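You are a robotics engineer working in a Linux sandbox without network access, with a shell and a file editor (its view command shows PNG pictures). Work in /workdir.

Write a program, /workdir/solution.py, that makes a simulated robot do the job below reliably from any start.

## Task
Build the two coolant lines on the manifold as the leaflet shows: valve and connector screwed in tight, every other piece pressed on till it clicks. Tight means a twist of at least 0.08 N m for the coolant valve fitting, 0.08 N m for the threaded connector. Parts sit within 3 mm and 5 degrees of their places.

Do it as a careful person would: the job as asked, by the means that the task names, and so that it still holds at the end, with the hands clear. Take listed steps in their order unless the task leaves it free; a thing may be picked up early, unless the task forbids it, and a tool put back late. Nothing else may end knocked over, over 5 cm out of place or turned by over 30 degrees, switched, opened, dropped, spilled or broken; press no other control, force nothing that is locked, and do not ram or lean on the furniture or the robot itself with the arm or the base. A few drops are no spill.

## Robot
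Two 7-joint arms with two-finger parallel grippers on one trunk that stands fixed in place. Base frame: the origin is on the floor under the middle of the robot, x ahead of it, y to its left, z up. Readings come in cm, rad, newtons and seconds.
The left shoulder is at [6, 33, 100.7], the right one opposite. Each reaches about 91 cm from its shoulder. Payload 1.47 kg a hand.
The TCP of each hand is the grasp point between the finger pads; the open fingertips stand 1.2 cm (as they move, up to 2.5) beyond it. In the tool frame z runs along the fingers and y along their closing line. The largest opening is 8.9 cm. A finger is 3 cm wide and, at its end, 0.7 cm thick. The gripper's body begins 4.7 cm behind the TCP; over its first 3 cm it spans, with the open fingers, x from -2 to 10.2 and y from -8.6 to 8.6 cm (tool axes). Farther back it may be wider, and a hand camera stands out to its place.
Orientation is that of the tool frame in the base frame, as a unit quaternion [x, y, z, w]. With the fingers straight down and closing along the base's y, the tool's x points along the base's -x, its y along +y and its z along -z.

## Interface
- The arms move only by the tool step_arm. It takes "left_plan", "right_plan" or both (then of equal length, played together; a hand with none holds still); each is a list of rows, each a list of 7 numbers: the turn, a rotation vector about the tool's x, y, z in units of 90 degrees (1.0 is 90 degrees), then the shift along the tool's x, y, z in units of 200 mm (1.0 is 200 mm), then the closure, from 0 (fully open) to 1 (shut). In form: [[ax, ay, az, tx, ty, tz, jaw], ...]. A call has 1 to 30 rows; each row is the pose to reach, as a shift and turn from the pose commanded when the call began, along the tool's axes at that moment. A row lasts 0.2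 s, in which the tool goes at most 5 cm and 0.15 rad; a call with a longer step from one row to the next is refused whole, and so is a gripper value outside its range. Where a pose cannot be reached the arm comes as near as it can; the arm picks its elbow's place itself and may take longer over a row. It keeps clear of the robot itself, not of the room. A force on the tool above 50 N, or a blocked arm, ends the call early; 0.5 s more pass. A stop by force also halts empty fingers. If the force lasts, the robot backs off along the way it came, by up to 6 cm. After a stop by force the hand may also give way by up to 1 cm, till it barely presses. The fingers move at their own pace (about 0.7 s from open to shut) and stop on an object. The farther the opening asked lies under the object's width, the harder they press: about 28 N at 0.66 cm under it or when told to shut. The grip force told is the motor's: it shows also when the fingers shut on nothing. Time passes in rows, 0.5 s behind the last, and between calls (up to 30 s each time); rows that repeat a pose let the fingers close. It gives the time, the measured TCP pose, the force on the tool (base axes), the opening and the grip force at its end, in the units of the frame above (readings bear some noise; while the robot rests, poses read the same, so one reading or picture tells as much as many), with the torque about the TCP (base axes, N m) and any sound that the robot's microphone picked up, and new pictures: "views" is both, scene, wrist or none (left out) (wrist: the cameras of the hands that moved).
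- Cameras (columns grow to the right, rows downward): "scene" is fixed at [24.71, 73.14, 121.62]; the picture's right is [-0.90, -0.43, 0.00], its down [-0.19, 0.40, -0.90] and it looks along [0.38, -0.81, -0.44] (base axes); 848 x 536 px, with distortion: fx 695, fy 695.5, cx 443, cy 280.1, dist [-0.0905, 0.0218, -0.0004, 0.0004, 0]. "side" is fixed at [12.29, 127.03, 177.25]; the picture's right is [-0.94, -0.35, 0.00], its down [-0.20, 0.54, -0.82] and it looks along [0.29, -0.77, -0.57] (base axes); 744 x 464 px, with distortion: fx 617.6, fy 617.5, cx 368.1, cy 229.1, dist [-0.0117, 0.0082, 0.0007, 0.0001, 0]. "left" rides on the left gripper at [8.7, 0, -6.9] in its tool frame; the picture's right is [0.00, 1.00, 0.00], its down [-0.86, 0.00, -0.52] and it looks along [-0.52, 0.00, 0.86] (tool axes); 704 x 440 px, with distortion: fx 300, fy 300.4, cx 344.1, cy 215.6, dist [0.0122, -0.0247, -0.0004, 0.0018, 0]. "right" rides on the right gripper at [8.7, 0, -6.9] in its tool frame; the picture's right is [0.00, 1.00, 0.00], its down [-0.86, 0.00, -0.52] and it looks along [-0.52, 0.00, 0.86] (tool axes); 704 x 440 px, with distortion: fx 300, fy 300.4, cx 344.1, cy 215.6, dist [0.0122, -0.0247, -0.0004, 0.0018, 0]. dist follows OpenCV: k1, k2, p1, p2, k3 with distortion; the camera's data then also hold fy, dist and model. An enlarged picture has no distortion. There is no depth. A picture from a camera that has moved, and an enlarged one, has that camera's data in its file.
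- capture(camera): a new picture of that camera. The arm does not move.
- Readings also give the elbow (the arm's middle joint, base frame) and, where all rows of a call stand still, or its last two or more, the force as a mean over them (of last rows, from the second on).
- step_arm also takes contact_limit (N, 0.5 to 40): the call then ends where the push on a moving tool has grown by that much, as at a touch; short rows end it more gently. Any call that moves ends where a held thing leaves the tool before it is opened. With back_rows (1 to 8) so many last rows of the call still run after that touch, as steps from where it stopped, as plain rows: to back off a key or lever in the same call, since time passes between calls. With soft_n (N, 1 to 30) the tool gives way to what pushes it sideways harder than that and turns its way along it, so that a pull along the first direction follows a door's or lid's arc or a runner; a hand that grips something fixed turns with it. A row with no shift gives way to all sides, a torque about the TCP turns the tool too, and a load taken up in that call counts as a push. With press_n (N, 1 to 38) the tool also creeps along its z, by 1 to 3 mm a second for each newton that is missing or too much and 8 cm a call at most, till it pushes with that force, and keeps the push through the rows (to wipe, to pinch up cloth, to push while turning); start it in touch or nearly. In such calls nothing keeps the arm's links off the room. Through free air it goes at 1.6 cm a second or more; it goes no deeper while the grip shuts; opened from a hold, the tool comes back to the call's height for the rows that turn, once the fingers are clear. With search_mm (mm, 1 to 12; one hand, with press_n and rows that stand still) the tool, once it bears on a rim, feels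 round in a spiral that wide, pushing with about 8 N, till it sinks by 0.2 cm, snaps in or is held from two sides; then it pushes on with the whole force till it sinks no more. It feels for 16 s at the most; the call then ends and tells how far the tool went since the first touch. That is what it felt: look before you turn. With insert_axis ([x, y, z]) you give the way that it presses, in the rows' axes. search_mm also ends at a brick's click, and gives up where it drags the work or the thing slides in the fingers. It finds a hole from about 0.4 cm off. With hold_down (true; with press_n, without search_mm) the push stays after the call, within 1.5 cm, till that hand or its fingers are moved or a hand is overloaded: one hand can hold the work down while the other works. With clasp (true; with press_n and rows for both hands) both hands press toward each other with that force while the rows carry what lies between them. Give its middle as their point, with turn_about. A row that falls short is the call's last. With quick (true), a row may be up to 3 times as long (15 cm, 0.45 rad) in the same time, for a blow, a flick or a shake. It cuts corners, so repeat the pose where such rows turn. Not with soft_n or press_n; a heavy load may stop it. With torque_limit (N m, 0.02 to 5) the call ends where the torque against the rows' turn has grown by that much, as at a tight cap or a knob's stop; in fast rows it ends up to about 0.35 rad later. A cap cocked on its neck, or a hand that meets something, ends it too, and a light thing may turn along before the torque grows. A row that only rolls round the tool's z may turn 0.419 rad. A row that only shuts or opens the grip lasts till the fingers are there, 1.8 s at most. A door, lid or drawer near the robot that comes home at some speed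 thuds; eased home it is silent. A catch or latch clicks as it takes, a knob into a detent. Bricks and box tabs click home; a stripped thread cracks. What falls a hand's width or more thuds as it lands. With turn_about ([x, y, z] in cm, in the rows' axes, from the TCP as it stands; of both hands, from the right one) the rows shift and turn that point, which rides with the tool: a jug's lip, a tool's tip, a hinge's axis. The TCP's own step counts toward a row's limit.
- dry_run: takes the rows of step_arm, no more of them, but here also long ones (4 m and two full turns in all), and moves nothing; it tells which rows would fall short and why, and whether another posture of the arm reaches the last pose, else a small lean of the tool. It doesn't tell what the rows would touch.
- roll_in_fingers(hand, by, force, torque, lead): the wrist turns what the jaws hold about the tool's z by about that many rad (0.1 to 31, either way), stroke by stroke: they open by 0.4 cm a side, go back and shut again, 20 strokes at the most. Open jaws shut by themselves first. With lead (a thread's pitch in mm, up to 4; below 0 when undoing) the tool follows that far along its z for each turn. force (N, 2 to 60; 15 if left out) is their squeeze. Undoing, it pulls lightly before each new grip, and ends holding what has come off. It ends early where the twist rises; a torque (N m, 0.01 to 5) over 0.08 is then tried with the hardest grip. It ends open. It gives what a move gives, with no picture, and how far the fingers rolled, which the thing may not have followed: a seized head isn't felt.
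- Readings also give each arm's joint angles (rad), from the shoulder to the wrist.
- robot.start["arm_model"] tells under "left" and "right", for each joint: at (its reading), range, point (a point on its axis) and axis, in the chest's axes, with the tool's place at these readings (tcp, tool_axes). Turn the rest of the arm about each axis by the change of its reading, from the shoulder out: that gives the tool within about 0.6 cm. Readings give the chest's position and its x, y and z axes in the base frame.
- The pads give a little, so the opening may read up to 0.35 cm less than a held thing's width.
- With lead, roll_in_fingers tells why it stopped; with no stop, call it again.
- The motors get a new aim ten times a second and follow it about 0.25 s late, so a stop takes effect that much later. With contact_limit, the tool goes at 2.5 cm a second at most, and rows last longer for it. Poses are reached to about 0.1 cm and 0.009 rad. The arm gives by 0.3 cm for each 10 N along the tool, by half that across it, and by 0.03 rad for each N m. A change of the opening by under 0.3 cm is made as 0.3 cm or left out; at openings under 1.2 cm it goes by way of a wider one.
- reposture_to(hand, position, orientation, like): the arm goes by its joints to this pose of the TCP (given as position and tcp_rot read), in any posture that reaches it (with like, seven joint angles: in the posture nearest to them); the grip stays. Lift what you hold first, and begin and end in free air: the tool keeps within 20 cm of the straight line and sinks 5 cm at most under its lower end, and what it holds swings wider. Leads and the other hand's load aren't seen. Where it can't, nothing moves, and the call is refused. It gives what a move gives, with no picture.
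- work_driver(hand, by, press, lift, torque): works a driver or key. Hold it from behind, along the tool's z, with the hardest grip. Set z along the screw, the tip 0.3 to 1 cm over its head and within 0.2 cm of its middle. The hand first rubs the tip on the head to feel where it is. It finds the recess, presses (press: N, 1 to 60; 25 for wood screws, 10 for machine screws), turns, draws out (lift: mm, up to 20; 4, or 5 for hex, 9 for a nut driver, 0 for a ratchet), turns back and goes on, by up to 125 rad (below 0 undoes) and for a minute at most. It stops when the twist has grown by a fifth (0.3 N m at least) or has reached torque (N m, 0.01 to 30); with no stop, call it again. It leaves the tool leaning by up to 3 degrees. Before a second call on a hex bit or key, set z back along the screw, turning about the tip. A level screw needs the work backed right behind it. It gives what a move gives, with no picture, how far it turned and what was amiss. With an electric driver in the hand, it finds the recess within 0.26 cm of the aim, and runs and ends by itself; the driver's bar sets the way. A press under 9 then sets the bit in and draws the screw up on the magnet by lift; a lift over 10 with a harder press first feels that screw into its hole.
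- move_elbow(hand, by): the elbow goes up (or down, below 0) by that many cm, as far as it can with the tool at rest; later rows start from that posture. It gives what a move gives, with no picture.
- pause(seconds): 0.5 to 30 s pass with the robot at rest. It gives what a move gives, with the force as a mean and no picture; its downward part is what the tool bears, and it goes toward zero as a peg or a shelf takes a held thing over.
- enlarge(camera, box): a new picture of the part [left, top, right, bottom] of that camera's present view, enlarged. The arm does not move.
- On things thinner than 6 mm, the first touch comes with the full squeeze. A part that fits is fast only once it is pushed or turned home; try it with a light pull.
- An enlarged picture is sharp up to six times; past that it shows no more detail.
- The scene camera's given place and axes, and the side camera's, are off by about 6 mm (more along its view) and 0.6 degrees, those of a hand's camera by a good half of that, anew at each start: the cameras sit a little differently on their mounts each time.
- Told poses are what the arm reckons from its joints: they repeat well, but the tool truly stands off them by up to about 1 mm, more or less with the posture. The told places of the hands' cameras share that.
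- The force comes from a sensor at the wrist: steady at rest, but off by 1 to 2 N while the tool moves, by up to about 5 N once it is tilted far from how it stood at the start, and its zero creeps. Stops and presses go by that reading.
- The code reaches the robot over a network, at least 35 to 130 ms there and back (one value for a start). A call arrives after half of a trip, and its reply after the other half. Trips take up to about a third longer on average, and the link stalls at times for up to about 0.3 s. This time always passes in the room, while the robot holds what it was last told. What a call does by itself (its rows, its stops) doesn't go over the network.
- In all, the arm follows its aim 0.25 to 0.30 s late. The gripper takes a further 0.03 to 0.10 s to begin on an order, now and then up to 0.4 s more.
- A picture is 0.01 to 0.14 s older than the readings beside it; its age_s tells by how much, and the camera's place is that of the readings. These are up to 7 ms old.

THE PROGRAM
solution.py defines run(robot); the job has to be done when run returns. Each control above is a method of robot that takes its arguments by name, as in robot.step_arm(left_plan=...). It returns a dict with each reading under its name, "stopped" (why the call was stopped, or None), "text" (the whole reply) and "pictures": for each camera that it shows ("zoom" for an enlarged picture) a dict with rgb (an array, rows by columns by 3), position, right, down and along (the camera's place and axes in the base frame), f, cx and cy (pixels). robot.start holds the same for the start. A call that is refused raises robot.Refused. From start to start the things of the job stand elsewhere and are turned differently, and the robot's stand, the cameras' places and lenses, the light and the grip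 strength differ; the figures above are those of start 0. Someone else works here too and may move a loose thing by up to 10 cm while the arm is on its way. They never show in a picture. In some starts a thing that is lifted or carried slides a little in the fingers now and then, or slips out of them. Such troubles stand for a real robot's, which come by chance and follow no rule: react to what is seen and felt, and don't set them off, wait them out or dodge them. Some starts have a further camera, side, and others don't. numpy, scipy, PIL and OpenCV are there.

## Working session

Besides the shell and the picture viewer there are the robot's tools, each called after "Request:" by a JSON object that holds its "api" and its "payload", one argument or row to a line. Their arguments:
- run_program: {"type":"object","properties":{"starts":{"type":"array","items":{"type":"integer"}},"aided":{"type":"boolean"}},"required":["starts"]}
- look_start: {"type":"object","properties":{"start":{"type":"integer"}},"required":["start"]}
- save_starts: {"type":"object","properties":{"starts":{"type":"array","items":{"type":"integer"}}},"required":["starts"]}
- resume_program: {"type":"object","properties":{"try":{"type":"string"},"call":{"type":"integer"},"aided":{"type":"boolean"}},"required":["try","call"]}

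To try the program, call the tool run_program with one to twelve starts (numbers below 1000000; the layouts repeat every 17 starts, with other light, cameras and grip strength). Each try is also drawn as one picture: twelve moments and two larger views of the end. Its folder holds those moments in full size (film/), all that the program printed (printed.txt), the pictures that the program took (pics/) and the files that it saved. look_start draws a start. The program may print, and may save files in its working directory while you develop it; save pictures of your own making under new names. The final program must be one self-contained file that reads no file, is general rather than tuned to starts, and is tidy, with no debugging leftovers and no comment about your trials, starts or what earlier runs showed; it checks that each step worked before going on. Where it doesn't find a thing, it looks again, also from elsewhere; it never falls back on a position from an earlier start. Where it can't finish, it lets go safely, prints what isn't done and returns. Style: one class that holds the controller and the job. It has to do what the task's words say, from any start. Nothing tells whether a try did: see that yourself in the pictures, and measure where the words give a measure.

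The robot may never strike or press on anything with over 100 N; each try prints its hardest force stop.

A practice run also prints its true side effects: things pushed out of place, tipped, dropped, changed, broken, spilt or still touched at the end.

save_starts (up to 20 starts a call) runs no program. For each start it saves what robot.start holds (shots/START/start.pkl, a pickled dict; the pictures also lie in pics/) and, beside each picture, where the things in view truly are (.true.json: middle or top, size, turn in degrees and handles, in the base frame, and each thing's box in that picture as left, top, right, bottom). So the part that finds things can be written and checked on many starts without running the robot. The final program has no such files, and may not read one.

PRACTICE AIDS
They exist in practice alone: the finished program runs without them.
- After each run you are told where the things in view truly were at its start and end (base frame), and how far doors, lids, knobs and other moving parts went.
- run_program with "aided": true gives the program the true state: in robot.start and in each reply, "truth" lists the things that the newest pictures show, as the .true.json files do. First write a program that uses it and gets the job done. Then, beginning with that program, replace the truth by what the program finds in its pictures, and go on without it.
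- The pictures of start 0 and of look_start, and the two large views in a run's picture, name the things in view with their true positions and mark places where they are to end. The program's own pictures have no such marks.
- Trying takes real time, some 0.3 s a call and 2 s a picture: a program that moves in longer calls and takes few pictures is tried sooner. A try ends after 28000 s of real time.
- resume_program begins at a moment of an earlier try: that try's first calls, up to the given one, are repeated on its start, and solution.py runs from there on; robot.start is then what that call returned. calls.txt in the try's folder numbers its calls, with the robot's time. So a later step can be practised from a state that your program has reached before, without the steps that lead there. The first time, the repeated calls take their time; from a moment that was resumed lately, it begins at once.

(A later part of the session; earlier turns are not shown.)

```bash
cd /workdir; cat src/d_fit.py src/e_map.py
```

```text
# ---------------------------------------------------------------- fitting parts to their outlines

def paint(view, colour):
    """Where a view shows orange or blue plastic, and points along that area's outline."""
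    if colour not in view.paints:
        r, g, b = np.moveaxis(view.soft, -1, 0)
        if colour == "orange":
            strength, pure = r - 1.15 * g, (g < 0.63 * r) & (b < 0.55 * r) & (g - b < 0.45 * (r - b)) & (r > 25)
        else:
            strength, pure = b - 1.15 * r, (r < 0.62 * b) & (g - r < 0.54 * (b - r)) & (b > 20)
        near = disc(3)
        level = cv2.GaussianBlur(cv2.dilate(strength, near) + cv2.erode(strength, near), (0, 0), 1.5) / 2
        pure = cv2.morphologyEx(pure.astype(np.uint8), cv2.MORPH_OPEN, disc(1))
        mask = (cv2.erode(pure, disc(2)) > 0) | (cv2.dilate(pure, disc(2)) > 0) & (strength > level)
        mask = cv2.GaussianBlur(mask.astype(np.float32), (0, 0), 1.0)
        loops = cv2.findContours((mask > 0.5).astype(np.uint8), cv2.RETR_LIST, cv2.CHAIN_APPROX_NONE)[0]
        loops = [loop[:, 0] for loop in loops if len(loop) > 30] + [np.zeros((0, 2), int)]
        stride = max(1, int(view.focal / 250))
        steps = np.concatenate([length(np.roll(loop, -stride, 0) - loop)[::stride] for loop in loops])
        x, y = np.concatenate([loop[::stride] for loop in loops]).T
        slope = np.stack(np.gradient(mask)[::-1], -1)[y, x]
        normals = -unit(slope)
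        pixels = np.stack([x, y], -1) + normals * ((mask[y, x] - 0.5) / np.maximum(length(slope), 0.2))[:, None]
        whole = cv2.erode(view.open.astype(np.uint8), disc(3), borderValue=0)[y, x] > 0
        view.paints[colour] = Record(mask=mask, pixels=pixels[whole], normals=normals[whole], steps=steps[whole])
    return view.paints[colour]


def hulls(shape, flat):
    """For each convex piece of a shape, the indices of the projected points on its outline."""
    flat = flat.astype(np.float32)
    return [cv2.convexHull(flat[low:high], returnPoints=False)[:, 0] + low for low, high in shape.pieces]


def silhouette(shape, flat, size):
    image = np.zeros(size, np.uint8)
    for hull in hulls(shape, flat):
        cv2.fillConvexPoly(image, np.round(flat[hull] * 16).astype(np.int32), 1, shift=4)
    return image


def gaps(shape, frame, view, pixels):
    """How far pixels lie outside a posed shape's outline, in cm; with the outline's points and normals there."""
    points = carry(frame, shape.points)
    flat = project(view, points)
    loops = hulls(shape, flat)
    first, second = np.concatenate(loops), np.concatenate([np.append(loop[1:], loop[0]) for loop in loops])
    sizes = [len(loop) for loop in loops]
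    edges = flat[second] - flat[first]
    normals = unit(edges[:, ::-1] * [1, -1])
    beyond = pixels @ normals.T - (flat[first] * normals).sum(1)
    piece = np.maximum.reduceat(beyond, np.cumsum([0] + sizes[:-1]), axis=1).argmin(1)
    edge = np.where(np.repeat(np.arange(len(sizes)), sizes) == piece[:, None], beyond, -np.inf).argmax(1)
    share = np.clip(((pixels - flat[first[edge]]) * edges[edge]).sum(1) / ((edges[edge] ** 2).sum(1) + 1e-9), 0, 1)
    spots = points[first[edge]] + share[:, None] * (points[second[edge]] - points[first[edge]])
    scale = carry(view.to_camera, spots)[:, 2] / view.focal
    return Record(gap=beyond[np.arange(len(edge)), edge] * scale, spots=spots, normals=normals[edge], scale=scale)


def evidence(shape, frame, views, others=(), reach=1.0):
    """The outline points of each view that lie near a posed shape and that other parts do not account for."""
    found = []
    middle = carry(frame, shape.middle)
    for view in views:
        seen, depth = paint(view, shape.colour), carry(view.to_camera, middle)[2]
        near = np.flatnonzero(length(seen.pixels - project(view, middle)) * depth < 1.3 * (shape.radius + reach) * view.focal)
        if len(near):
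            near = near[gaps(shape, frame, view, seen.pixels[near]).gap < reach]
        for other in others:
            if len(near) and length(other.frame[:3, 3] - middle) < 14:
                near = near[gaps(other.shape, other.frame, view, seen.pixels[near]).gap > 0.1]
        if len(near) > 10:
            thin = len(near) // 160 + 1
            near = near[::thin]
            found.append(Record(view=view, pixels=seen.pixels[near], normals=seen.normals[near],
                                steps=seen.steps[near] * thin))
    return found


def fit(shape, frame, found, spreads=(0.5, 0.4, 0.3, 0.2, 0.15, 0.1, 0.07, 0.07), hold=None):
    """Moves a shape onto outline points. Hold gives rows that a step from the first pose should keep at zero."""
    moved = np.zeros(6)
    for spread in spreads:
        middle = carry(frame, shape.middle)
        left, right = np.diag([0.05] * 3 + [0.15] * 3), np.zeros(6)
        if hold is not None:
            left, right = left + hold.T @ hold, -hold.T @ hold @ moved
        for seen in found:
            view, at = seen.view, gaps(shape, frame, seen.view, seen.pixels)
            tilt = (at.normals * (seen.pixels - view.centre)).sum(1, keepdims=True) / view.focal
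            push = np.hstack([at.normals, -tilt]) @ view.to_camera[:3, :3]
            rows = np.hstack([push, np.cross(at.spots - middle, push)])
            weight = (seen.steps * at.scale * np.maximum(0, (at.normals * seen.normals).sum(1)) ** 2
                      / (1 + (at.gap / spread) ** 2) ** 2 * 0.1 / (0.05 + at.scale))
            left, right = left + rows.T @ (rows * weight[:, None]), right + rows.T @ (weight * at.gap)
        step = np.linalg.solve(left, right)
        step /= max(1, length(step[:3]) / 0.7, length(step[3:]) / 0.3)
        frame, moved = shifted(turned(frame, rot(step[3:]), middle), step[:3]), moved + step
    return frame


def agreement(shape, frame, found):
    """The share of a posed shape's outline that the views confirm, less the outline that they show inside it.

    Each view may be off by a little.
    """
    shares = []
    for seen in found:
        view, at = seen.view, gaps(shape, frame, seen.view, seen.pixels)
        flat = project(view, carry(frame, shape.points))
        zoom = 60 / np.ptp(flat, axis=0).max()
        image = silhouette(shape, (flat - flat.min(0)) * zoom + 2, (65, 65))
        loop = max(cv2.findContours(image, cv2.RETR_EXTERNAL, cv2.CHAIN_APPROX_NONE)[0], key=len)[:, 0]
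        visible = cv2.remap(view.open.astype(np.float32), *((loop - 2) / zoom + flat.min(0)).T[:, None].astype(np.float32), 0).mean()
        slack, facing = 0.045 + 0.35 * at.scale, (at.normals * seen.normals).sum(1) > 0.6
        for _ in range(3):
            weighted = at.normals.T * seen.steps * at.scale * facing / (1 + (at.gap / 0.2) ** 2) ** 2
            at.gap -= at.normals @ np.linalg.solve(weighted @ at.normals + 1.5 * np.eye(2), weighted @ at.gap)
        along = np.exp(-(at.gap / slack) ** 2 / 2) * facing
        inside = np.clip(-at.gap / slack / 2 - 1, 0, 1)
        if visible > 0.6:
            shares.append(seen.steps @ (along - 0.4 * inside) * zoom / cv2.arcLength(loop, True) / visible)
    return float(np.mean(sorted(shares)[-3:])) if shares else 0.0


def coverage(shape, frame, view, heights=None):
    """The share of a posed shape's area that has its colour, as far as fingers, glare and a map leave it in view."""
    area = (silhouette(shape, project(view, carry(frame, shape.points)), view.open.shape) > 0) & view.open & ~view.glare
    if heights is not None:
        spots = on_level(view, np.argwhere(area)[:, None, ::-1], carry(frame, shape.middle)[2])
        area[area] = headroom(heights, spots + np.linspace(0.04, 0.6, 30)[:, None] * (view.eye - spots)) > 0
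    return paint(view, shape.colour).mask[area].mean() if area.sum() > 50 else 1.0


def turn_to_handle(frame, views):
    """A valve's frame, rolled about its axis to where the views show the black handle."""
    rolls = np.radians(np.arange(0, 360, 2))
    points, middle = carry(frame @ pose(rot_z(rolls)), LEVER), carry(frame, 3 * Z)
    around = carry(frame, lathe([(height, 2.9) for height in (1.5, 3.3, 5.1)]))[None]
    floor = np.clip(carry(frame, VALVE.points)[:, 2].min(), 0, BOARD_TOP)
    score = 5 * np.minimum(0, points[..., 2].min(1) - floor + 0.15)
    for view in views:
        orange = paint(view, "orange").mask
        plain = (sample(view, orange, around) < 0.1) & (sample(view, view.open, around) > 0.9)
        if plain.sum() > 30:
            tone = view.soft.mean(-1) + 2 * np.ptp(view.soft, axis=-1)
            dark = np.clip((1 - tone / min(0.85 * np.median(sample(view, tone, around)[plain]), 75)) / 0.15, -1, 1)
            sight = unit(view.eye - middle)
            only_across = 30 * np.vstack([np.eye(6)[3:], [*sight, 0, 0, 0]])
            shift = (fit(VALVE, frame, evidence(VALVE, frame, [view], (), 0.3), (0.1, 0.05), only_across) - frame)[:3, 3]
            hidden = ((points - middle) @ sight < 0.3) * sample(view, orange, points + shift)
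            seen = sample(view, dark * view.open, points + shift) * (1 - hidden)
            score = score + seen.mean(1) * min(1, view.focal / length(view.eye - middle) / 30)
    near = np.cos(rolls - rolls[score.argmax()]) > 0.8
    weight = near * np.maximum(0, score - score.max() + 0.15 * (score.max() - np.median(score)) + 1e-6)
    return frame @ pose(rot_z(np.angle(weight @ np.exp(1j * rolls))))


def refine(part, views, others, reach=0.5, hold=None):
    """Fits a part anew to the views, and tells how well they agree with it."""
    for spreads in ((reach, reach / 2, 0.2, 0.15), (0.15, 0.1, 0.07, 0.07, 0.05)):
        found = evidence(part.shape, part.frame, views, others, max(0.4, spreads[0]))
        part.frame = fit(part.shape, part.frame, found, spreads, hold)
        if part.shape is VALVE:
            part.frame = turn_to_handle(part.frame, views)
    return agreement(part.shape, part.frame, found)


def unexplained(view, colour, parts):
    mask = paint(view, colour).mask.copy()
    for part in parts:
        flat = project(view, carry(part.frame, part.shape.points))
        if abs(flat).max() < 5000:
            mask[cv2.dilate(silhouette(part.shape, flat, mask.shape), disc(2)) > 0] = 0
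    return mask


def guesses(shapes, view, mask, middle, radius):
    """Likely poses of shapes within one patch of colour, from sliding their outlines over it."""
    step = 0.15
    sight = unit(middle - view.eye)
    across = unit(np.cross(sight, view.to_camera[0, :3]))
    axes = np.array([across, np.cross(sight, across)])
    ticks = step * np.arange(-int((radius + 2) / step), int((radius + 2) / step) + 1)
    plane = middle + np.stack(np.meshgrid(ticks, ticks), -1) @ axes
    patch, out = sample(view, mask, plane), []
    for shape in shapes:
        half, ranked = int(shape.radius / step) + 5, []
        turns = [lying(shape, heading) for heading in np.radians(np.arange(0, 360, 10))]
        turns += [rot_z(heading) @ flip for flip in (np.eye(3), TOOL_DOWN)
                  for heading in np.radians(np.arange(0, 180, 20 if shape.wide else 180))]
        if middle[2] > BLOCK_TOP:
            turns += [rot_z(heading) @ rot(0.6 * X) for heading in np.radians(np.arange(0, 360, 20))]
        for turn in turns:
            image = silhouette(shape, (shape.points - shape.middle) @ turn.T @ axes.T / step + half, (2 * half + 1,) * 2)
            inner, outer = image - 0.7 * cv2.erode(image, disc(2)), cv2.dilate(image, disc(2)) - image
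            match = cv2.filter2D(patch, -1, inner / inner.sum() - outer / outer.sum(), borderType=cv2.BORDER_CONSTANT)
            _, score, _, (column, row) = cv2.minMaxLoc(match)
            ranked.append((score, turn, plane[row, column]))
        kept = []
        for score, turn, place in sorted(ranked, key=lambda entry: -entry[0]):
            if score > 0.33 and len(kept) < 3 and all(angle_between(turn[:, 2], old[:, 2]) > 0.6 for old in kept):
                kept.append(turn)
                height = middle[2] + abs(turn[2, 2]) * max(0, shape.height / 2 - 1.3)
                out.append(Record(shape=shape, frame=pose(turn, on_level(view, project(view, place), height) - turn @ shape.middle)))
    return out


def find_parts(views, area, wanted, known):
    """Finds the wanted shapes among the orange and blue patches on an area of the bench, or else on what stands there."""
    wanted, found = list(wanted), []
    for height, colour, _ in product((1.3, 4.8, 8.0, 11.5, 15.0), ("orange", "blue"), range(3)):
        shapes = list({shape.name: shape for shape in wanted if shape.colour == colour}.values())
        if not shapes:
            continue
        level, visible = FLOOR + height * Z, [flattened(view, view.open, height) for view in views]
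        masks = [unexplained(view, colour, known + found) for view in views]
        painted = sum(flattened(view, mask, height) * seen for view, mask, seen in zip(views, masks, visible))
        patches = opened(area & (painted > 0.3 * sum(visible) + 0.2) & ((height < 5) | (length(FLOOR) < 9)), 0.4)
        options = []
        for cells in patches_of(spread(patches, 0.4)):
            middle = level[cells].mean(0)
            steep = [seen[cells].mean() ** 2 * unit(view.eye - middle)[2] for view, seen in zip(views, visible)]
            best = int(np.argmax(steep))
            options += guesses(shapes, views[best], masks[best], middle, length(level[cells] - middle).max())
        for option in options:
            seen = evidence(option.shape, option.frame, views, known + found)
            option.frame = fit(option.shape, option.frame, seen)
            option.score = agreement(option.shape, option.frame, seen)
        while options:
            options = [option for option in options if option.score > 0.42 and option.shape.name in [s.name for s in wanted]
                       and -0.7 < carry(option.frame, option.shape.points)[:, 2].min() < height + 3]
            if options:
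                best = options.pop(int(np.argmax([(o.score - 0.35) * o.shape.radius ** 0.5 for o in options])))
                best.score = refine(best, views, known + found, 0.3)
                wanted.pop([shape.name for shape in wanted].index(best.shape.name))
                found.append(best)
            for option in options:
                if length(option.frame[:3, 3] - best.frame[:3, 3]) < 12:
                    option.score = agreement(option.shape, option.frame, evidence(option.shape, option.frame, views, known + found))
    return found


# ---------------------------------------------------------------- the height map of the bench

CELL = 0.2
CORNER = np.array([-30.0, -56.0])
FLOOR = np.stack(np.meshgrid(np.arange(-30, 40, CELL), np.arange(-56, 56, CELL), [0.0], indexing="ij"), -1)[:, :, 0]
BACK, BESIDE = FLOOR[..., 0], abs(FLOOR[..., 1])
FINGER_MARGINS = (0.0, 0.2, 0.4, 0.7)
LEAFLET_SLOPE = 2.7
BOARD_TOP, BOARD_LIGHT = 1.0, (32, 118)
TALLEST, VOID = 10.5, -50.0
MANIFOLD_BOXES = (((-BASE_HALF[0], -BASE_HALF[1], 0), (*BASE_HALF, BASE_TOP)),
                  ((-BLOCK_HALF[0], -BLOCK_HALF[1], 0), (*BLOCK_HALF, BLOCK_TOP)),
                  ((0, -0.9, 0), (INLET_REACH, 0.9, BLOCK_TOP)))


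def disc(radius):
    ticks = np.arange(-int(radius + 0.01), int(radius + 0.01) + 1)
    return (np.hypot(*np.meshgrid(ticks, ticks)) <= radius + 0.3).astype(np.uint8)


def spread(heights, radius):
    return cv2.dilate(heights.astype(np.float32), disc(radius / CELL))


def cells_of(points):
    cells = np.clip(((points[..., :2] - CORNER) / CELL + 0.5).astype(int), 0, np.array(BACK.shape) - 1)
    return cells[..., 0], cells[..., 1]


def headroom(heights, points):
    """The least height of each set of points over a map."""
    return (points[..., 2] - heights[cells_of(points)]).min(-1)


def flattened(view, image, level):
    """An image as it falls on a level plane, in the cells of the map."""
    cells = np.array([[0, CELL, CORNER[0]], [CELL, 0, CORNER[1]], [0, 0, level], [0, 0, 1]])
    lens = np.array([[view.focal, 0, view.centre[0]], [0, view.focal, view.centre[1]], [0, 0, 1]])
    return cv2.warpPerspective(image.astype(np.float32), lens @ view.to_camera[:3] @ cells, BACK.shape[::-1],
                               flags=cv2.INTER_LINEAR | cv2.WARP_INVERSE_MAP)


def share_of(views, masks, level):
    """For each cell, the share of the views that see it in which it falls on their mask."""
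    return (sum(flattened(view, mask & view.open, level) for view, mask in zip(views, masks))
            / (sum(flattened(view, view.open, level) for view in views) + 0.05))


def patches_of(mask):
    count, labels = cv2.connectedComponents(mask.astype(np.uint8))
    return [labels == label for label in range(1, count)]


def opened(mask, radius):
    return cv2.morphologyEx(mask.astype(np.uint8), cv2.MORPH_OPEN, disc(radius / CELL)) > 0


def bench_ends(views, bench):
    """How far the bench is seen to reach to the right and to the left."""
    along = np.arange(-90.0, 90.0)
    strip = carry(bench, np.stack(np.meshgrid(np.arange(-9.0, 20.0), along, [0.0]), -1)[:, :, 0])
    seen = np.max([sample(view, is_bench(view.soft) & view.open, strip) for view in views], 0)
    along = along[(seen > 0.9).sum(1) >= 3]
    return np.array([along.min(), along.max()])


def unmapped_bench():
    """What is assumed of a bench not yet looked at: low things all over it, and a leaflet at the back."""
    return np.where(BACK < -16, VOID, np.maximum(np.where(BESIDE < 26, 6, TALLEST), (BACK - 14) * LEAFLET_SLOPE))


def find_boards(views, area):
    """The cells that flat dark boards cover."""
    dark = share_of(views, [is_grey(view.soft, *BOARD_LIGHT) for view in views], BOARD_TOP) > 0.65
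    boards = np.zeros(BACK.shape, np.uint8)
    for patch in patches_of(opened(dark & area, 0.6)):
        box = cv2.minAreaRect(np.argwhere(patch)[:, ::-1].astype(np.float32))
        if patch.sum() * CELL ** 2 > 60 and patch.sum() > 0.6 * np.prod(box[1]):
            corners = cv2.boxPoints((box[0], np.add(box[1], 1), box[2]))
            cv2.fillConvexPoly(boards, np.round(corners * 16).astype(np.int32), 1, shift=4)
    return boards > 0


def covered(view, parts):
    """The pixels that parts cover in a view."""
    image = np.zeros(view.open.shape, np.uint8)
    for part in parts:
        points = carry(part.frame, part.shape.points)
        if carry(view.to_camera, points)[:, 2].min() > 3:
            image |= silhouette(part.shape, project(view, points), image.shape)
            if part.shape is VALVE:
                handle = project(view, carry(part.frame, HANDLE))
                cv2.fillConvexPoly(image, cv2.convexHull(handle.astype(np.int32)), 1)
    return image


def carve(views, base, boards, parts):
    """For each cell, the level above which the views see past it to the bench, a board or the manifold."""
    floors = []
    for view in views:
        pixels = np.stack(np.indices(view.open.shape)[::-1], -1)
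        on_board = spread(boards, 0.4)[cells_of(on_level(view, pixels, BOARD_TOP))] > 0
        light = np.minimum(view.soft.mean(-1), 255)
        even = abs(light / (cv2.medianBlur(light.astype(np.uint8), 31) + 1.0) - 1) < 0.15
        floor = (even & (is_bench(view.soft) | on_board & is_grey(view.soft, *BOARD_LIGHT))).astype(np.uint8)
        floor = cv2.morphologyEx(cv2.morphologyEx(floor, cv2.MORPH_OPEN, disc(2)), cv2.MORPH_CLOSE, disc(2))
        for low, high in MANIFOLD_BOXES:
            corners = box_points(np.subtract(low, 0.25), np.add(high, 0.25), 20)
            if carry(view.to_camera, corners)[:, 2].min() > 3:
                cv2.fillConvexPoly(floor, cv2.convexHull(project(view, corners).astype(np.int32)), 1)
        floors.append(floor & view.open)
    plastic = [cv2.dilate(covered(view, parts), disc(6)) for view in views]
    heights, below = base.copy(), 0.0
    for level in [*np.arange(0.25, 3.1, 0.25), *np.arange(3.5, TALLEST + 0.1, 0.7)]:
        past = np.max([flattened(view, floor, below) for view, floor in zip(views, floors)], 0) > 0.5
        borne = below <= heights + 0.8 * (heights > 0)
        heights[borne & ~past & (share_of(views, plastic, below) < 0.45) & (level > base)] = level
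        below = level
    things = np.where(heights > base + 0.3, heights, 0).astype(np.float32)
    return np.maximum(base, cv2.morphologyEx(things, cv2.MORPH_OPEN, disc(1)))


def cut_to_labels(views, heights, area):
    """Lowers the boxes in a map to the level at which the views agree on their white labels."""
    white = [is_grey(cv2.dilate(view.soft, disc(2)), 115, 500) for view in views]
    levels = np.arange(2.5, 8, 0.5)
    shares = np.array([share_of(views, white, level) for level in levels])
    for patch in patches_of(opened(area & (heights > 3), 2.5)):
        best = np.argmax((shares[:, patch] ** 4).sum(1) / (shares[:, patch].sum(1) + 1))
        box = spread(opened(patch & (shares[best] > 0.8), 1.0), 5.0) > 0
        heights = np.where(box, np.minimum(heights, levels[best] + 0.4), heights)
    return heights


def free_depth(views):
    """Where the bench's front edge lies and, all along the bench, where the things at its back begin."""
    bare = opened(np.max([flattened(view, is_bench(view.soft) & view.open, 0) for view in views], 0) > 0.5, 0.6)
    front = BACK[np.argmax((bare & (BESIDE < 30)).sum(1) * CELL > 20), 0]
    reach = np.where(bare & (BACK < 20), BACK, 12).max(0, keepdims=True).astype(np.float32)
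    return front, cv2.erode(cv2.morphologyEx(reach, cv2.MORPH_CLOSE, np.ones((1, 45))), np.ones((1, 15)))


def map_ground(views, front, back, parts):
    """The heights of the bare bench, boards and manifold, and of all that stands there besides the parts."""
    area = (BACK > front) & (BACK < back)
    boards = find_boards(views, area)
    base = boards * BOARD_TOP
    for low, high in MANIFOLD_BOXES:
        base[((FLOOR[..., :2] > np.subtract(low[:2], 0.05)) & (FLOOR[..., :2] < np.add(high[:2], 0.05))).all(-1)] = high[2]
    heights = cut_to_labels(views, carve(views, base, boards, parts), area)
    heights[boards & (BESIDE > 30) & (heights > BOARD_TOP + 1)] = TALLEST  # Tools of bright steel mirror the bench.
    heights = np.where(BACK > back - 0.3, np.maximum(base, 0.4 + (BACK - back) * LEAFLET_SLOPE), heights)
    heights = np.where(BACK < front + 0.7, np.where(BACK < front - 0.5, VOID, base), heights)
    return heights.astype(np.float32)


def with_parts(ground, parts):
    heights = ground.astype(np.float32)
    for part in parts:
        points = carry(part.frame, part.shape.skin)
        np.maximum.at(heights, cells_of(points), points[:, 2])
    return heights


def make_terrain(heights):
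    """A height map, widened by the margins that fingers, hand and arm keep."""
    coarse = cv2.dilate(spread(heights, 0.5)[2::5, 2::5], disc(ARM_RADIUS / CELL / 5))
    return Record(fingers=[spread(heights, margin) for margin in FINGER_MARGINS], hand=spread(heights, 1.2),
                  passing=spread(heights, 2.2), arm=coarse.repeat(5, 0).repeat(5, 1))
```

```bash
cd /workdir; cat src/f_grasp.py; sed -n 1,290p src/g_class.py
```

```text
# ---------------------------------------------------------------- ways to hold a part

PLAY, TIP_GAP = 0.35, 0.15
FITTING, MOVING, GATHERING = range(3)
TILTS = np.radians([0, 10, -10, 20, -20, 30, -30, 42, -42, 55, -55])


@lru_cache(maxsize=None)
def finger_sweep(width):
    """Points on the outside of the room that the fingers need to close on this width, in the tool frame."""
    inner, tip = width / 2, fingertip(width)
    outer = inner + PLAY + PAD_THICK
    pad = box_points((-PAD_HALF, inner, tip - PAD_LENGTH), (PAD_HALF, outer, tip), 0.55)
    pad = pad[(abs(pad[:, 0]) == PAD_HALF) | (pad[:, 2] == tip) | (pad[:, 1] == outer) & (pad[:, 2] > tip - 1.2)]
    backing = box_points((-0.9, outer + 0.55, tip - PAD_LENGTH), (0.9, outer + 0.55, tip - 0.9), 0.65)
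    return np.vstack([pad, backing, pad * [1, -1, 1], backing * [1, -1, 1]])


def pad_depth(points, tip):
    """How far points in the tool frame lie inside the edge of the pads."""
    return np.minimum(PAD_HALF - abs(points[..., 0]), PAD_LENGTH / 2 - abs(points[..., 2] - tip + PAD_LENGTH / 2))


def closing_lines(part, purpose):
    """Lines along which the fingers may close on a part, each with the width and where the two pads may touch.

    Fitting needs a hold by the waist; moving, any hold that leaves the part as it lies. For gathering, the fingers
    close across its middle in any direction, and it turns between them as it will.
    """
    shape, turn = part.shape, part.frame[:3, :3]
    level = np.arctan2(-turn[2, 0], turn[2, 1])
    around = [X] if shape.wide else rot_z(level + np.radians(np.arange(0, 180, 15))) @ X

    def across(line, spots, points):
        low, high = (points @ line).min(), (points @ line).max()
        spots = facing = spots + line * ((low + high) / 2 - spots.mean(0) @ line)
        if shape is VALVE and 2.45 < high - low < 4.5:
            facing = HANDLE[abs(HANDLE @ line) > abs(HANDLE @ line).max() - 0.02]
        return Record(line=line, width=high - low, spots=spots, facing=facing)

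    if purpose == GATHERING:
        return [across(line @ turn, shape.skin.mean(0)[None], shape.skin) for line in rot_z(np.radians(np.arange(0, 180, 15))) @ X]
    band = shape.skin[(shape.skin[:, 2] > shape.waist[0, 2] - 0.1) & (shape.skin[:, 2] < shape.waist[-1, 2] + 0.1)]
    lines = [across(line, shape.waist, band) for line in around]
    if purpose == MOVING:
        for line, (point, width) in product(around, shape.nips):
            spots = np.array([point], float)
            lines.append(Record(line=line, width=width, spots=spots, facing=spots))
        if shape is not BRANCH and abs(turn[2, 2]) < 0.35:
            lines.append(across(unit(turn[:, 2] * [1, 1, 0]) @ turn, np.zeros((1, 3)), shape.skin))
            lines[-1].facing = np.array([shape.height * Z + 0.28 * turn[2]])
    return [entry for entry in lines if abs(turn[2] @ entry.line) < 0.55]


def pinches_along(part, entry, terrain):
    """Tool poses that close along one line with the fingers as deep as the terrain lets them go, and their merit."""
    line, spots = part.frame[:3, :3] @ entry.line, carry(part.frame, entry.spots)
    down = unit(line * line[2] - Z)
    level = np.cross(line, down)
    width = round(entry.width, 1)
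    tip, sweep = fingertip(width), finger_sweep(width)
    turns = np.concatenate([np.stack([level, line, down], -1) @ rot_y(TILTS) @ rot_z(flip) for flip in (0.0, np.pi)])
    reach = np.ptp(spots @ level) / 2 + 1.3
    sideways = np.linspace(-reach, reach, 2 * int(reach / 0.3) + 1)[:, None, None] * level
    tools = pose(turns, spots.mean(0) + sideways - (tip - 1.3) * turns[:, :, 2]).reshape(-1, 4, 4)
    points = carry(tools, sweep)
    for _ in range(1 if abs(line[2]) < 0.02 else 3):
        rise = np.clip(TIP_GAP - headroom(terrain.fingers[1], points), 0, 3)[:, None] * down / down[2]
        tools, points = shifted(tools, rise), points + rise[:, None]
    depths, facing = (pad_depth(carry(inverse(tools) @ part.frame, touch), tip) for touch in (entry.spots, entry.facing))
    depths = np.minimum(depths, facing.max(1, keepdims=True))
    keep = (depths.max(1) > 0.28) & (headroom(terrain.fingers[1], points) > 0.1)
    tools, points, depths = tools[keep], points[keep], depths[keep]
    own = carry(inverse(tools) @ part.frame, part.shape.skin[::4])
    beside = abs(own[..., 1]) - entry.width / 2
    in_the_way = (abs(own[..., 0]) < PAD_HALF + 0.25) & (own[..., 2] < tip + 0.1) & (beside > 0.03) & (beside < 1.8)
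    keep = (~in_the_way.any(1) & (own[..., 2].min(1) > -4)
            & (headroom(terrain.hand, carry(tools, hand_points(round(width + 1, 1))[1])) > 0.6))
    tools, points, depths = tools[keep], points[keep], depths[keep]
    spare = sum(extra * (headroom(terrain.fingers[i], points) > 0.05) for i, extra in ((2, 0.2), (3, 0.3)))
    heights = np.where(depths > 0.12, entry.spots[:, 2], np.nan)
    span = np.nan_to_num(np.fmax.reduce(heights, 1) - np.fmin.reduce(heights, 1))
    merit = 2.5 * np.minimum(depths.max(1), 0.7) + 0.4 * np.minimum(span, 1.8) + 1.4 * spare - 1.2 * abs(line[2])
    return [Record(tool=tool, width=entry.width, opening=min(WIDEST, entry.width + 2 * PLAY + room), down=down,
                   depth=depth, merit=value + 0.4 * (tool[:3, 2] @ down - 1))
            for tool, room, depth, value in zip(tools, spare, depths.max(1), merit)]


def pinches(part, terrain, purpose):
    return [pinch for entry in closing_lines(part, purpose) for pinch in pinches_along(part, entry, terrain)]


def slides(part, heights):
    """Shifts by which a part can slide over a map, each with the part as it would then lie."""
    low, skin = -spread(-heights, 0.5), carry(part.frame, part.shape.skin[::3])
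    least = min(0, headroom(low, skin)) - 0.25
    for heading, distance in product(np.radians(np.arange(0, 360, 22.5)), (2.5, 5.0, 8.0)):
        shift = distance * rot_z(heading) @ X
        path = skin + np.linspace(0, 1, 14)[:, None, None] * shift
        if headroom(low, path).min() > least and low[cells_of(path[-1].mean(0) + 2.5 * unit(shift))] >= 0:
            yield shift, Record(shape=part.shape, frame=shifted(part.frame, shift - max(0, headroom(heights, path[-1])) * Z))


def room_around(part, heights):
    """How far, on the whole, a lying part is from steps in a map."""
    skin = carry(part.frame, part.shape.skin)
    level = abs(heights - heights[cells_of(skin.mean(0))]) < 0.3
    return np.minimum(cv2.distanceTransform(level.astype(np.uint8), cv2.DIST_L2, 5)[cells_of(skin)] * CELL, 3).mean()


def pushing_tools(part, shift, aside, terrain, with_part):
    """Tool poses from which the shut fingertips, this far aside of its middle, push a part along; with their merit."""
    fingers, body = hand_points(0.0)
    skin, path = carry(part.frame, part.shape.skin), np.linspace(0, 1, 10)[:, None, None, None] * (shift + 0.5 * unit(shift))
    tips = (skin.mean(0) * [1, 1, 0] + aside * np.cross(Z, unit(shift))
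            - np.arange(0.5, part.shape.radius + 3, 0.25)[:, None] * unit(shift))
    found = []
    for spin, lean in product(np.radians([0, 90, 180, 270]), (0 * X, 0.4 * X, -0.4 * X, 0.4 * Y, -0.4 * Y, -0.7 * Y)):
        turn = rot(lean) @ rot_z(np.arctan2(shift[1], shift[0]) + spin) @ TOOL_DOWN
        tools = pose(turn, tips - fingertip(0) * turn[:, 2])
        rise = TIP_GAP - headroom(terrain.fingers[1], carry(tools, fingers[::2]) + path).min(0)
        tools = shifted(tools, np.maximum(rise, TIP_GAP)[:, None] * Z)
        own = carry(inverse(tools), skin[::3] - 0.7 * unit(shift))
        bite = np.minimum(np.minimum(PAD_HALF - abs(own[..., 0]), PAD_THICK - abs(own[..., 1]) + 0.3), fingertip(0) - own[..., 2])
        clear = ((headroom(with_part.fingers[1], carry(tools, fingers)) > 0.1) & (bite.max(1) > 0.25)
                 & (headroom(terrain.hand, carry(tools, body) + path).min(0) > 0.5))
        found += [(tool, -0.5 * length(lean) - 0.5 * up) for tool, up in zip(tools[clear][:1], rise[clear])]
    return found


def upright_tools(step, held, width, terrain, in_advance=False):
    """Tool poses that put a held part (its pose in the tool frame) on its place, each with its room to spare.

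    A plan made in advance needs wider margins, as the part never sits in the fingers quite as planned.
    """
    turns = np.radians([0, 180] if step.shape.wide else np.arange(0, 360, 15))
    foot = step.frame if step.below else shifted(step.frame, (THREAD_DEPTH - LEAD_IN) * Z)
    tools = foot @ pose(rot_z(turns)) @ inverse(held)
    tools = tools[tools[:, 0, 2] > (-0.1 if in_advance else -0.3)]
    fingers, body = carry(tools, finger_sweep(round(width, 1))), carry(tools, hand_points(round(width + 1, 1))[1])
    finger_room, body_room = headroom(terrain.fingers[0], fingers), headroom(terrain.hand, body)
    least = np.minimum(finger_room, fingers[..., 2].min(1) - foot[2, 3] + 0.75)
    if step.shape is FLAT_NOZZLE:  # The pads slide past the bead below, which is no wider than the foot that they hold.
        least = finger_room = np.full(len(tools), 0.8)
    if in_advance:
        clear = (least > 0.35) & (body_room > 0.7)
    else:
        clear = (least > 0.1) & (headroom(terrain.fingers[3], body) > 0.2)
    spare = np.clip(body_room, -1, 2) / 4 + 0.5 * np.clip(finger_room, 0, 0.8)
    return list(zip(tools[clear], spare[clear]))


def free_spots(heights, shape):
    """Level places on the bench or a board with room all round for a part and the fingers, the roomiest first."""
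    spots = []
    for level in (0.0, BOARD_TOP):
        room = cv2.distanceTransform((abs(heights - level) < 0.1).astype(np.uint8), cv2.DIST_L2, 5) * CELL
        merit = (np.minimum(room - shape.radius, 3) + 0.4 * np.minimum(length(FLOOR * [1, 0.8, 0]), 14)
                 - 0.3 * np.maximum(0, abs(BACK - 2) - 6) - 0.2 * np.maximum(0, BESIDE - 20))
        merit[room < max(0.75 * shape.radius, 2.3)] = -np.inf
        for _ in range(6):
            cell = np.unravel_index(merit.argmax(), merit.shape)
            if np.isfinite(merit[cell]):
                spots.append((merit[cell], FLOOR[cell] + level * Z))
            merit[length(FLOOR - FLOOR[cell]) < 4] = -np.inf
    return [spot for _, spot in sorted(spots, key=lambda entry: -entry[0])]


def laid_down(shape, spot, heading, held):
    """The pose of a held part lying at a spot, rolled so that the tool points down as far as it can."""
    turns = lying(shape, heading) @ rot_z(np.radians([0, 180] if shape.wide else np.arange(0, 360, 5)))
    if shape is VALVE:  # Its handle comes to rest on the bench.
        turns = turns[turns[:, 2, 1] < 0.42]
    turn = turns[(turns @ held[:3, :3].T)[:, 2, 2].argmin()]
    middle = spot - ((shape.skin - shape.middle) @ turn[2]).min() * Z
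    return pose(turn, middle - turn @ shape.middle)


def laying_tools(shape, places, held, width, terrain, highest):
    """Tool poses that leave a held part at most this high over one of these places, each with its merit."""
    tools = []
    for rank, (spot, heading) in enumerate(places):
        tool = laid_down(shape, spot, heading, held) @ inverse(held)
        drop = max(0, TIP_GAP - headroom(terrain.fingers[2], carry(tool, finger_sweep(round(width, 1)))),
                   0.6 - headroom(terrain.hand, carry(tool, hand_points(round(width + 1, 1))[1])))
        if drop < highest:
            tools.append((shifted(tool, drop * Z), -0.1 * rank - 2 * drop))
    return tools


# ---------------------------------------------------------------- the job

NO_LOAD = np.zeros((0, 3))
TIGHT_NM, TIGHTENING = 0.12, 0.245
SEATING_PUSH, GRIP_BEARS, PADS_RUB, HARDEST_PUSH, ARM_STIFFNESS = 8, 25, 6, 34, 20
ASKEW, MOST_ASKEW, BRANCH_ASKEW, BRANCH_SPRING = np.radians([2.5, 4.3, 3.5, 2.0])
WALL_GAP = 13.5
ATTEMPTS = 6


class Setback(Exception):
    """A step did not work out; the scene is looked at anew."""


class CoolantLines:
    def __init__(self, robot):
        self.robot = robot
        self.state = dict(robot.start)
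        self.lens = {hand: robot.start["pictures"][hand] for hand in HANDS}
        self.arms = {hand: arm_geometry(robot.start, hand) for hand in HANDS}
        self.white = {hand: white_of(self.lens[hand]["rgb"]) for hand in HANDS}
        self.mount = {hand: np.zeros(6) for hand in HANDS}
        self.bench = {hand: pose() for hand in HANDS}
        self.opening = {hand: WIDEST for hand in HANDS}
        self.aim = {hand: self.told(hand) for hand in HANDS}
        self.idle = {hand: np.zeros(6) for hand in HANDS}
        self.resting = dict.fromkeys(HANDS)
        self.hands, self.active, self.ends, self.lane = [], None, None, None
        self.steps, self.step, self.loose, self.held, self.laid = leaflet_steps(), None, [], None, []
        self.ground = unmapped_bench()
        self.terrain = make_terrain(self.ground)
        self.clicks, self.setbacks, self.random = 0, 0, np.random.default_rng(0)

    # ------------------------------------------------------------ readings and plain moves

    def call(self, control, **arguments):
        try:
            reply = getattr(self.robot, control)(**arguments)
        except self.robot.Refused as refusal:
            raise Setback(f"{control} was refused: {refusal}") from refusal
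        self.state.update(reply)
        heard = " ".join(line for line in reply["text"].splitlines() if "heard" in line)
        self.clicks += "snap" in heard or "click" in heard
        doubtful = self.step if "pop" in heard else None
        while doubtful and doubtful.below:
            doubtful.fast = doubtful.done = False
            doubtful = doubtful.below
        return reply

    def told(self, hand):
        return pose(Rotation.from_quat(self.state[hand + "_tcp_rot"]).as_matrix(), self.state[hand + "_position"])

    def tool(self, hand):
        return inverse(self.bench[hand]) @ self.told(hand)

    def aimed(self, hand):
        return inverse(self.bench[hand]) @ self.aim[hand]

    def joints(self, hand):
        return np.array(self.state[hand + "_joint angles"])

    def width(self, hand):
        return self.state[hand + "_gripper_width"]

    def wrench(self, hand):
        """The force and the torque on the tool as read, in the bench's axes."""
        return (np.array([self.state[hand + "_ft_force"], self.state[hand + "_ft_torque"]]) @ self.bench[hand][:3, :3]).ravel()

    def borne(self, hand):
        """How much force and torque have changed since the hand was last free."""
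        return self.wrench(hand) - self.idle[hand]

    def shoulder(self, hand):
        return carry(inverse(self.bench[hand]), self.arms[hand].shoulder)

    def rows(self, hand, steps, **options):
        """Plays steps (a turn in rad and a shift in cm, in the tool's axes) with the present opening."""
        jaw = float(np.clip(1 - self.opening[hand] / WIDEST, 0, 1))
        plan = [[*map(float, np.asarray(step) / ([np.pi / 2] * 3 + [20] * 3)), jaw] for step in steps]
        reply = self.call("step_arm", **{hand + "_plan": plan}, **options)
        self.aim[hand] = self.aim[hand] @ pose(rot(steps[-1][:3]), steps[-1][3:])
        if reply["stopped"] or "press_n" in options:
            self.aim[hand] = self.told(hand)
        return reply

    def grip(self, hand, opening):
        self.opening[hand] = opening
        self.rows(hand, np.zeros((2, 6)))

    def glide(self, hand, goal, stride=1.5, swing=0.12, **options):
        """Moves the tool straight to a pose, and tells whether something stopped it."""
        way = inverse(self.aim[hand]) @ self.bench[hand] @ goal
        turn, shift = rot_vector(way[:3, :3]), way[:3, 3]
        count = int(np.clip(np.ceil(max(length(shift) / stride, length(turn) / swing)), 1, 29))
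        shares = [*np.arange(1, count + 1) / count, 1]
        return self.rows(hand, np.outer(shares, [*turn, *shift]), **options)["stopped"]

    def move_freely(self, hand, goal, stride=1.5):
        """Moves the tool straight to a pose where nothing should be in its way."""
        for _ in range(2):
            stopped = self.glide(hand, goal, stride, contact_limit=8)
            self.aim[hand], miss = self.told(hand), apart(self.tool(hand), goal)[0]
            if stopped or miss < 0.13:
                break
        if stopped or miss > 0.5:
            raise Setback("the hand was held up on its way")
        self.idle[hand] = self.wrench(hand)

    def relax(self, hand):
        """Gives way to what pushes on the tool, till little of that is left."""
        self.glide(hand, self.tool(hand), 0.4)
        for _ in range(4):
            force = self.borne(hand)[:3]
            if length(force) < 3:
                break
            self.glide(hand, shifted(self.aimed(hand), force / ARM_STIFFNESS), 0.2)
        self.aim[hand] = self.told(hand)

    def twist(self, hand, angle, **options):
        """Turns the tool about the upright through its TCP, and tells whether something stopped it."""
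        return self.glide(hand, turned(self.aimed(hand), rot_z(angle), self.aimed(hand)[:3, 3]), **options)

    def lead(self, hand, goal):
        """Takes the fingertips to a pose against a resistance. The arm gives, so its aim is led on by what is missing."""
        aim, tip = goal, fingertip(self.width(hand)) * Z
        for _ in range(6):
            self.glide(hand, aim, 0.25, 0.08)
            miss = carry(goal, tip) - carry(self.tool(hand), tip)
            if not 0.025 < length(miss[:2]) < 1.0 or length(self.borne(hand)[:3]) > 12:
                break
            aim = shifted(aim, miss * [0.8, 0.8, 0])

    def settle(self, hand, force, lowest):
        """Pushes a held part down till a click, this force or this height, giving way where a ball guides it aside."""
        clicks = self.clicks
        for _ in range(32):
            borne = self.borne(hand)[:3]
            if self.clicks > clicks or borne[2] > force or self.tool(hand)[2, 3] < lowest:
                break
            aside = np.clip(borne * [0.8, 0.8, 0] / ARM_STIFFNESS, -0.15, 0.15)
            self.glide(hand, shifted(self.aimed(hand), aside - 0.13 * Z), 0.1)

    def wiggle(self, hand):
        """Circles the tool a little about its aim, so that what it presses on a ball does not stick halfway."""
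        angles = np.linspace(0, 4 * np.pi, 21)
        shifts = np.minimum(0.2, 0.5 * np.sin(angles / 4))[:, None] * (rot_z(angles) @ X) @ self.tool(hand)[:3, :3]
        self.rows(hand, np.hstack([0 * shifts, shifts]))

    def feel_in(self, hand, force, reach):
        """Presses down, feeling round for the hole under what the hand holds."""
        self.rows(hand, np.zeros((3, 6)), press_n=force, search_mm=reach, insert_axis=(-self.tool(hand)[2, :3]).tolist())
        self.relax(hand)

    def push(self, hand, force):
        """Pushes straight down from a light touch till there is a click or this force; tells whether there was.

        The arm gives under the load, also sideways, so its aim is led on by what it has given.
        """
        start, clicks = self.tool(hand), self.clicks
        aim, borne = self.aimed(hand), 0.0
        while self.clicks == clicks and borne < force and start[2, 3] - min(aim[2, 3] + 2.5, self.tool(hand)[2, 3]) < 1.0:
            aim = shifted(aim, (start - self.tool(hand))[:3, 3] * [1, 1, 0] - np.clip((force - borne) / 20, 0.12, 0.4) * Z)
            if self.glide(hand, aim, 0.1):
                break
            borne = self.borne(hand)[2]
        self.relax(hand)
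        return self.clicks > clicks or borne >= force

    def whim(self):
        """A little chance in a choice, so that a step that did not work out is tried in another way."""
        return 0.15 * min(self.setbacks, 3) * self.random.normal()

    def view(self, hand, picture):
        return make_view(picture, self.white[hand], self.mount[hand], self.width(hand), self.bench[hand])

    def look(self, hand, box):
        return self.view(hand, self.call("enlarge", camera=hand, box=[int(v) for v in box])["pictures"]["zoom"])

    def look_at(self, hand, target, radius):
        """An enlarged view of what lies around a target."""
        lens = self.lens[hand]
        size = np.array(lens["rgb"].shape[1::-1])
        seen = carry(inverse(self.tool(hand) @ CAMERA), target)
        half = np.minimum(lens["f"] * radius / max(seen[2], 1) * np.array([1.3, 1]), size / 2)
        middle = np.clip([lens["cx"], lens["cy"]] + lens["f"] * seen[:2] / max(seen[2], 1), half, size - half)
        return self.look(hand, (*(middle - half), *(middle + half)))

    # ------------------------------------------------------------ postures and routes

    def arm_places(self, hand, joints):
        """The tool's pose and the centres of balls that cover the arm, in the bench frame."""
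        tools, balls = forward(self.arms[hand], joints)
        to_bench = inverse(self.bench[hand])
        return to_bench @ tools, carry(to_bench, balls)

    def set_lane(self, trust):
        """The arms stay within the bench's ends, where walls may stand, or at least no farther out than the shoulders."""
        right, left = trust * self.ends + [WALL_GAP, -WALL_GAP]
        self.lane = min(right, self.shoulder("right")[1] - 1.5), max(left, self.shoulder("left")[1] + 1.5)
        self.resting = dict.fromkeys(HANDS)
        self.resting = {hand: self.rest_posture(hand) for hand in HANDS}

    def arm_room(self, hand, joints, terrain=None):
        """The room to spare between an arm and the bench, its ends and the robot's trunk.

        With a terrain to plan on, the other arm is taken to be at rest; else things count as they are now.
        """
        tools, balls = self.arm_places(hand, joints)
        own = carry(self.bench[hand], balls)
        mine = np.concatenate([balls, carry(tools, HAND_BALLS)], -2)
        gaps_to = [mine[..., 1] - self.lane[0], self.lane[1] - mine[..., 1],
                   np.maximum(own[..., 0] - PLATFORM_FRONT, own[..., 2] - PLATFORM_TOP - 2) - ARM_RADIUS,
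                   length(own[..., 5:, :2] - self.arms[hand].shoulder[:2]) - 17]
        other = HANDS[hand == "left"]
        other_joints = self.resting[other] if terrain else self.joints(other)
        if other_joints is not None:
            their_tool, theirs = self.arm_places(other, other_joints)
            theirs = np.vstack([theirs, carry(their_tool, HAND_BALLS)])
            gaps_to.append(length(mine[..., None, :] - theirs).min(-1) - 2 * ARM_RADIUS - 3)
        return np.minimum(headroom((terrain or self.terrain).arm, balls) - ARM_RADIUS, np.concatenate(gaps_to, -1).min(-1))

    def posture(self, hand, tool, near=None, terrain=None):
        """The easiest clear posture for a tool pose and its cost, or None; only such as an arm takes by itself."""
        joints = postures(self.arms[hand], self.bench[hand] @ tool)
        cost = strain(self.arms[hand], joints)
        if near is not None:
            cost = cost + 0.15 * length(joints - near)
        order = np.argsort(cost)[:60]
        order = order[~np.tril(length(joints[order, None] - joints[order]) < 1.2, -1).any(1)]
        order = order[self.arm_room(hand, joints[order], terrain) > 0] if len(order) else order
        return Record(joints=joints[order[0]], cost=cost[order[0]]) if len(order) else None

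    def load(self, hand):
        holds = self.held and self.held.hand == hand
        return carry(self.held.pose, self.held.part.shape.points[::9]) if holds else NO_LOAD

    def hand_room(self, hand, tools):
        """How far the hand and its load pass over everything."""
        fingers, body = hand_points(round(self.width(hand), 1))
        return headroom(self.terrain.passing, carry(tools, np.vstack([fingers[::5], body, self.load(hand)])))

    def courses(self, hand, begin, end, least_room):
        """Ways for the TCP between two postures, the lowest first: its places, and the share of the swing done at each.

        What the hand holds may fall, so it is first of all kept to the middle of the bench and just over things.
        """
        def room_along(places, shares):
            turns = self.arm_places(hand, begin + shares[:, None] * (end - begin))[0][:, :3, :3]
            return self.hand_room(hand, pose(turns, places))

        first, swung, last = self.arm_places(hand, np.linspace(begin, end, 3))[0][:, :3, 3]
        straight, swing = (first + last) / 2, abs(end - begin).max()
        for early, spare in product((0.65, 0.3), (0.4, 2.5)) if self.held else ():
            inward = first + (np.clip(first[0], 0, 10) - first[0]) * X
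            places, shares = in_steps([first, inward, inward, last], [0, 0, early, 1], swing)
            places[:, 2] = min(first[2], last[2])
            need = places[:, 2] + np.maximum(0, least_room + spare - room_along(places, shares))
            places[:, 2] = (need - 1.5 * abs(np.subtract.outer(*[np.arange(len(need))] * 2))).max(1)
            yield in_steps([first, *places, last], [0, *shares, 1], swing)
        for rise, middle in product((0, 3, 6, 10, 15, 21), (straight, swung, (-9, *straight[1:]))):
            corners = np.array([first, first, middle, last, last])
            if self.held:
                corners[2, 0] = max(corners[2, 0], -3)
            corners[1:4, 2] = np.maximum(corners[1:4, 2], max(first[2], last[2]) + rise if rise else 0)
            course = in_steps(corners, [0, 0, 0.5, 1, 1], swing)
            if room_along(*course).min() > least_room - 1:
                yield course

    def routes(self, hand, begin, end):
        """Ways of postures from one toward another that keep clear of everything, and farther where the elbow may swing."""
        def rooms(joints):
            room = self.arm_room(hand, joints)
            return np.array([room.min(), (room - 7 * (freedom(arm, joints) < 0.07)).min()])

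        arm, ends = self.arms[hand], np.array([begin, end])
        tools = self.arm_places(hand, ends)[0]
        arm_rooms, hand_room = np.minimum(-1, rooms(ends) - 0.5), min(1.5, self.hand_room(hand, tools).min() - 0.3)
        for places, shares in self.courses(hand, begin, end, hand_room):
            way = in_strides(arm, homing(arm, begin, end, carry(self.bench[hand], places), shares))[1:]
            taken = self.arm_places(hand, way)[0]
            if (max(apart(taken[-1], tools[1])) < 0.03 and self.hand_room(hand, taken).min() > hand_room
                    and all(rooms(way) > arm_rooms)):
                yield way

    def as_good(self, hand, joints, goal):
        """Whether the wrist is bent about as in a goal posture, or no more awkwardly."""
        return abs(joints - goal)[4:].max() < 1.5 or strain(self.arms[hand], joints) < strain(self.arms[hand], goal) + 1

    def route(self, hand, begin, end):
        """A clear way by which the arm gets from one posture into about the other, or None."""
```

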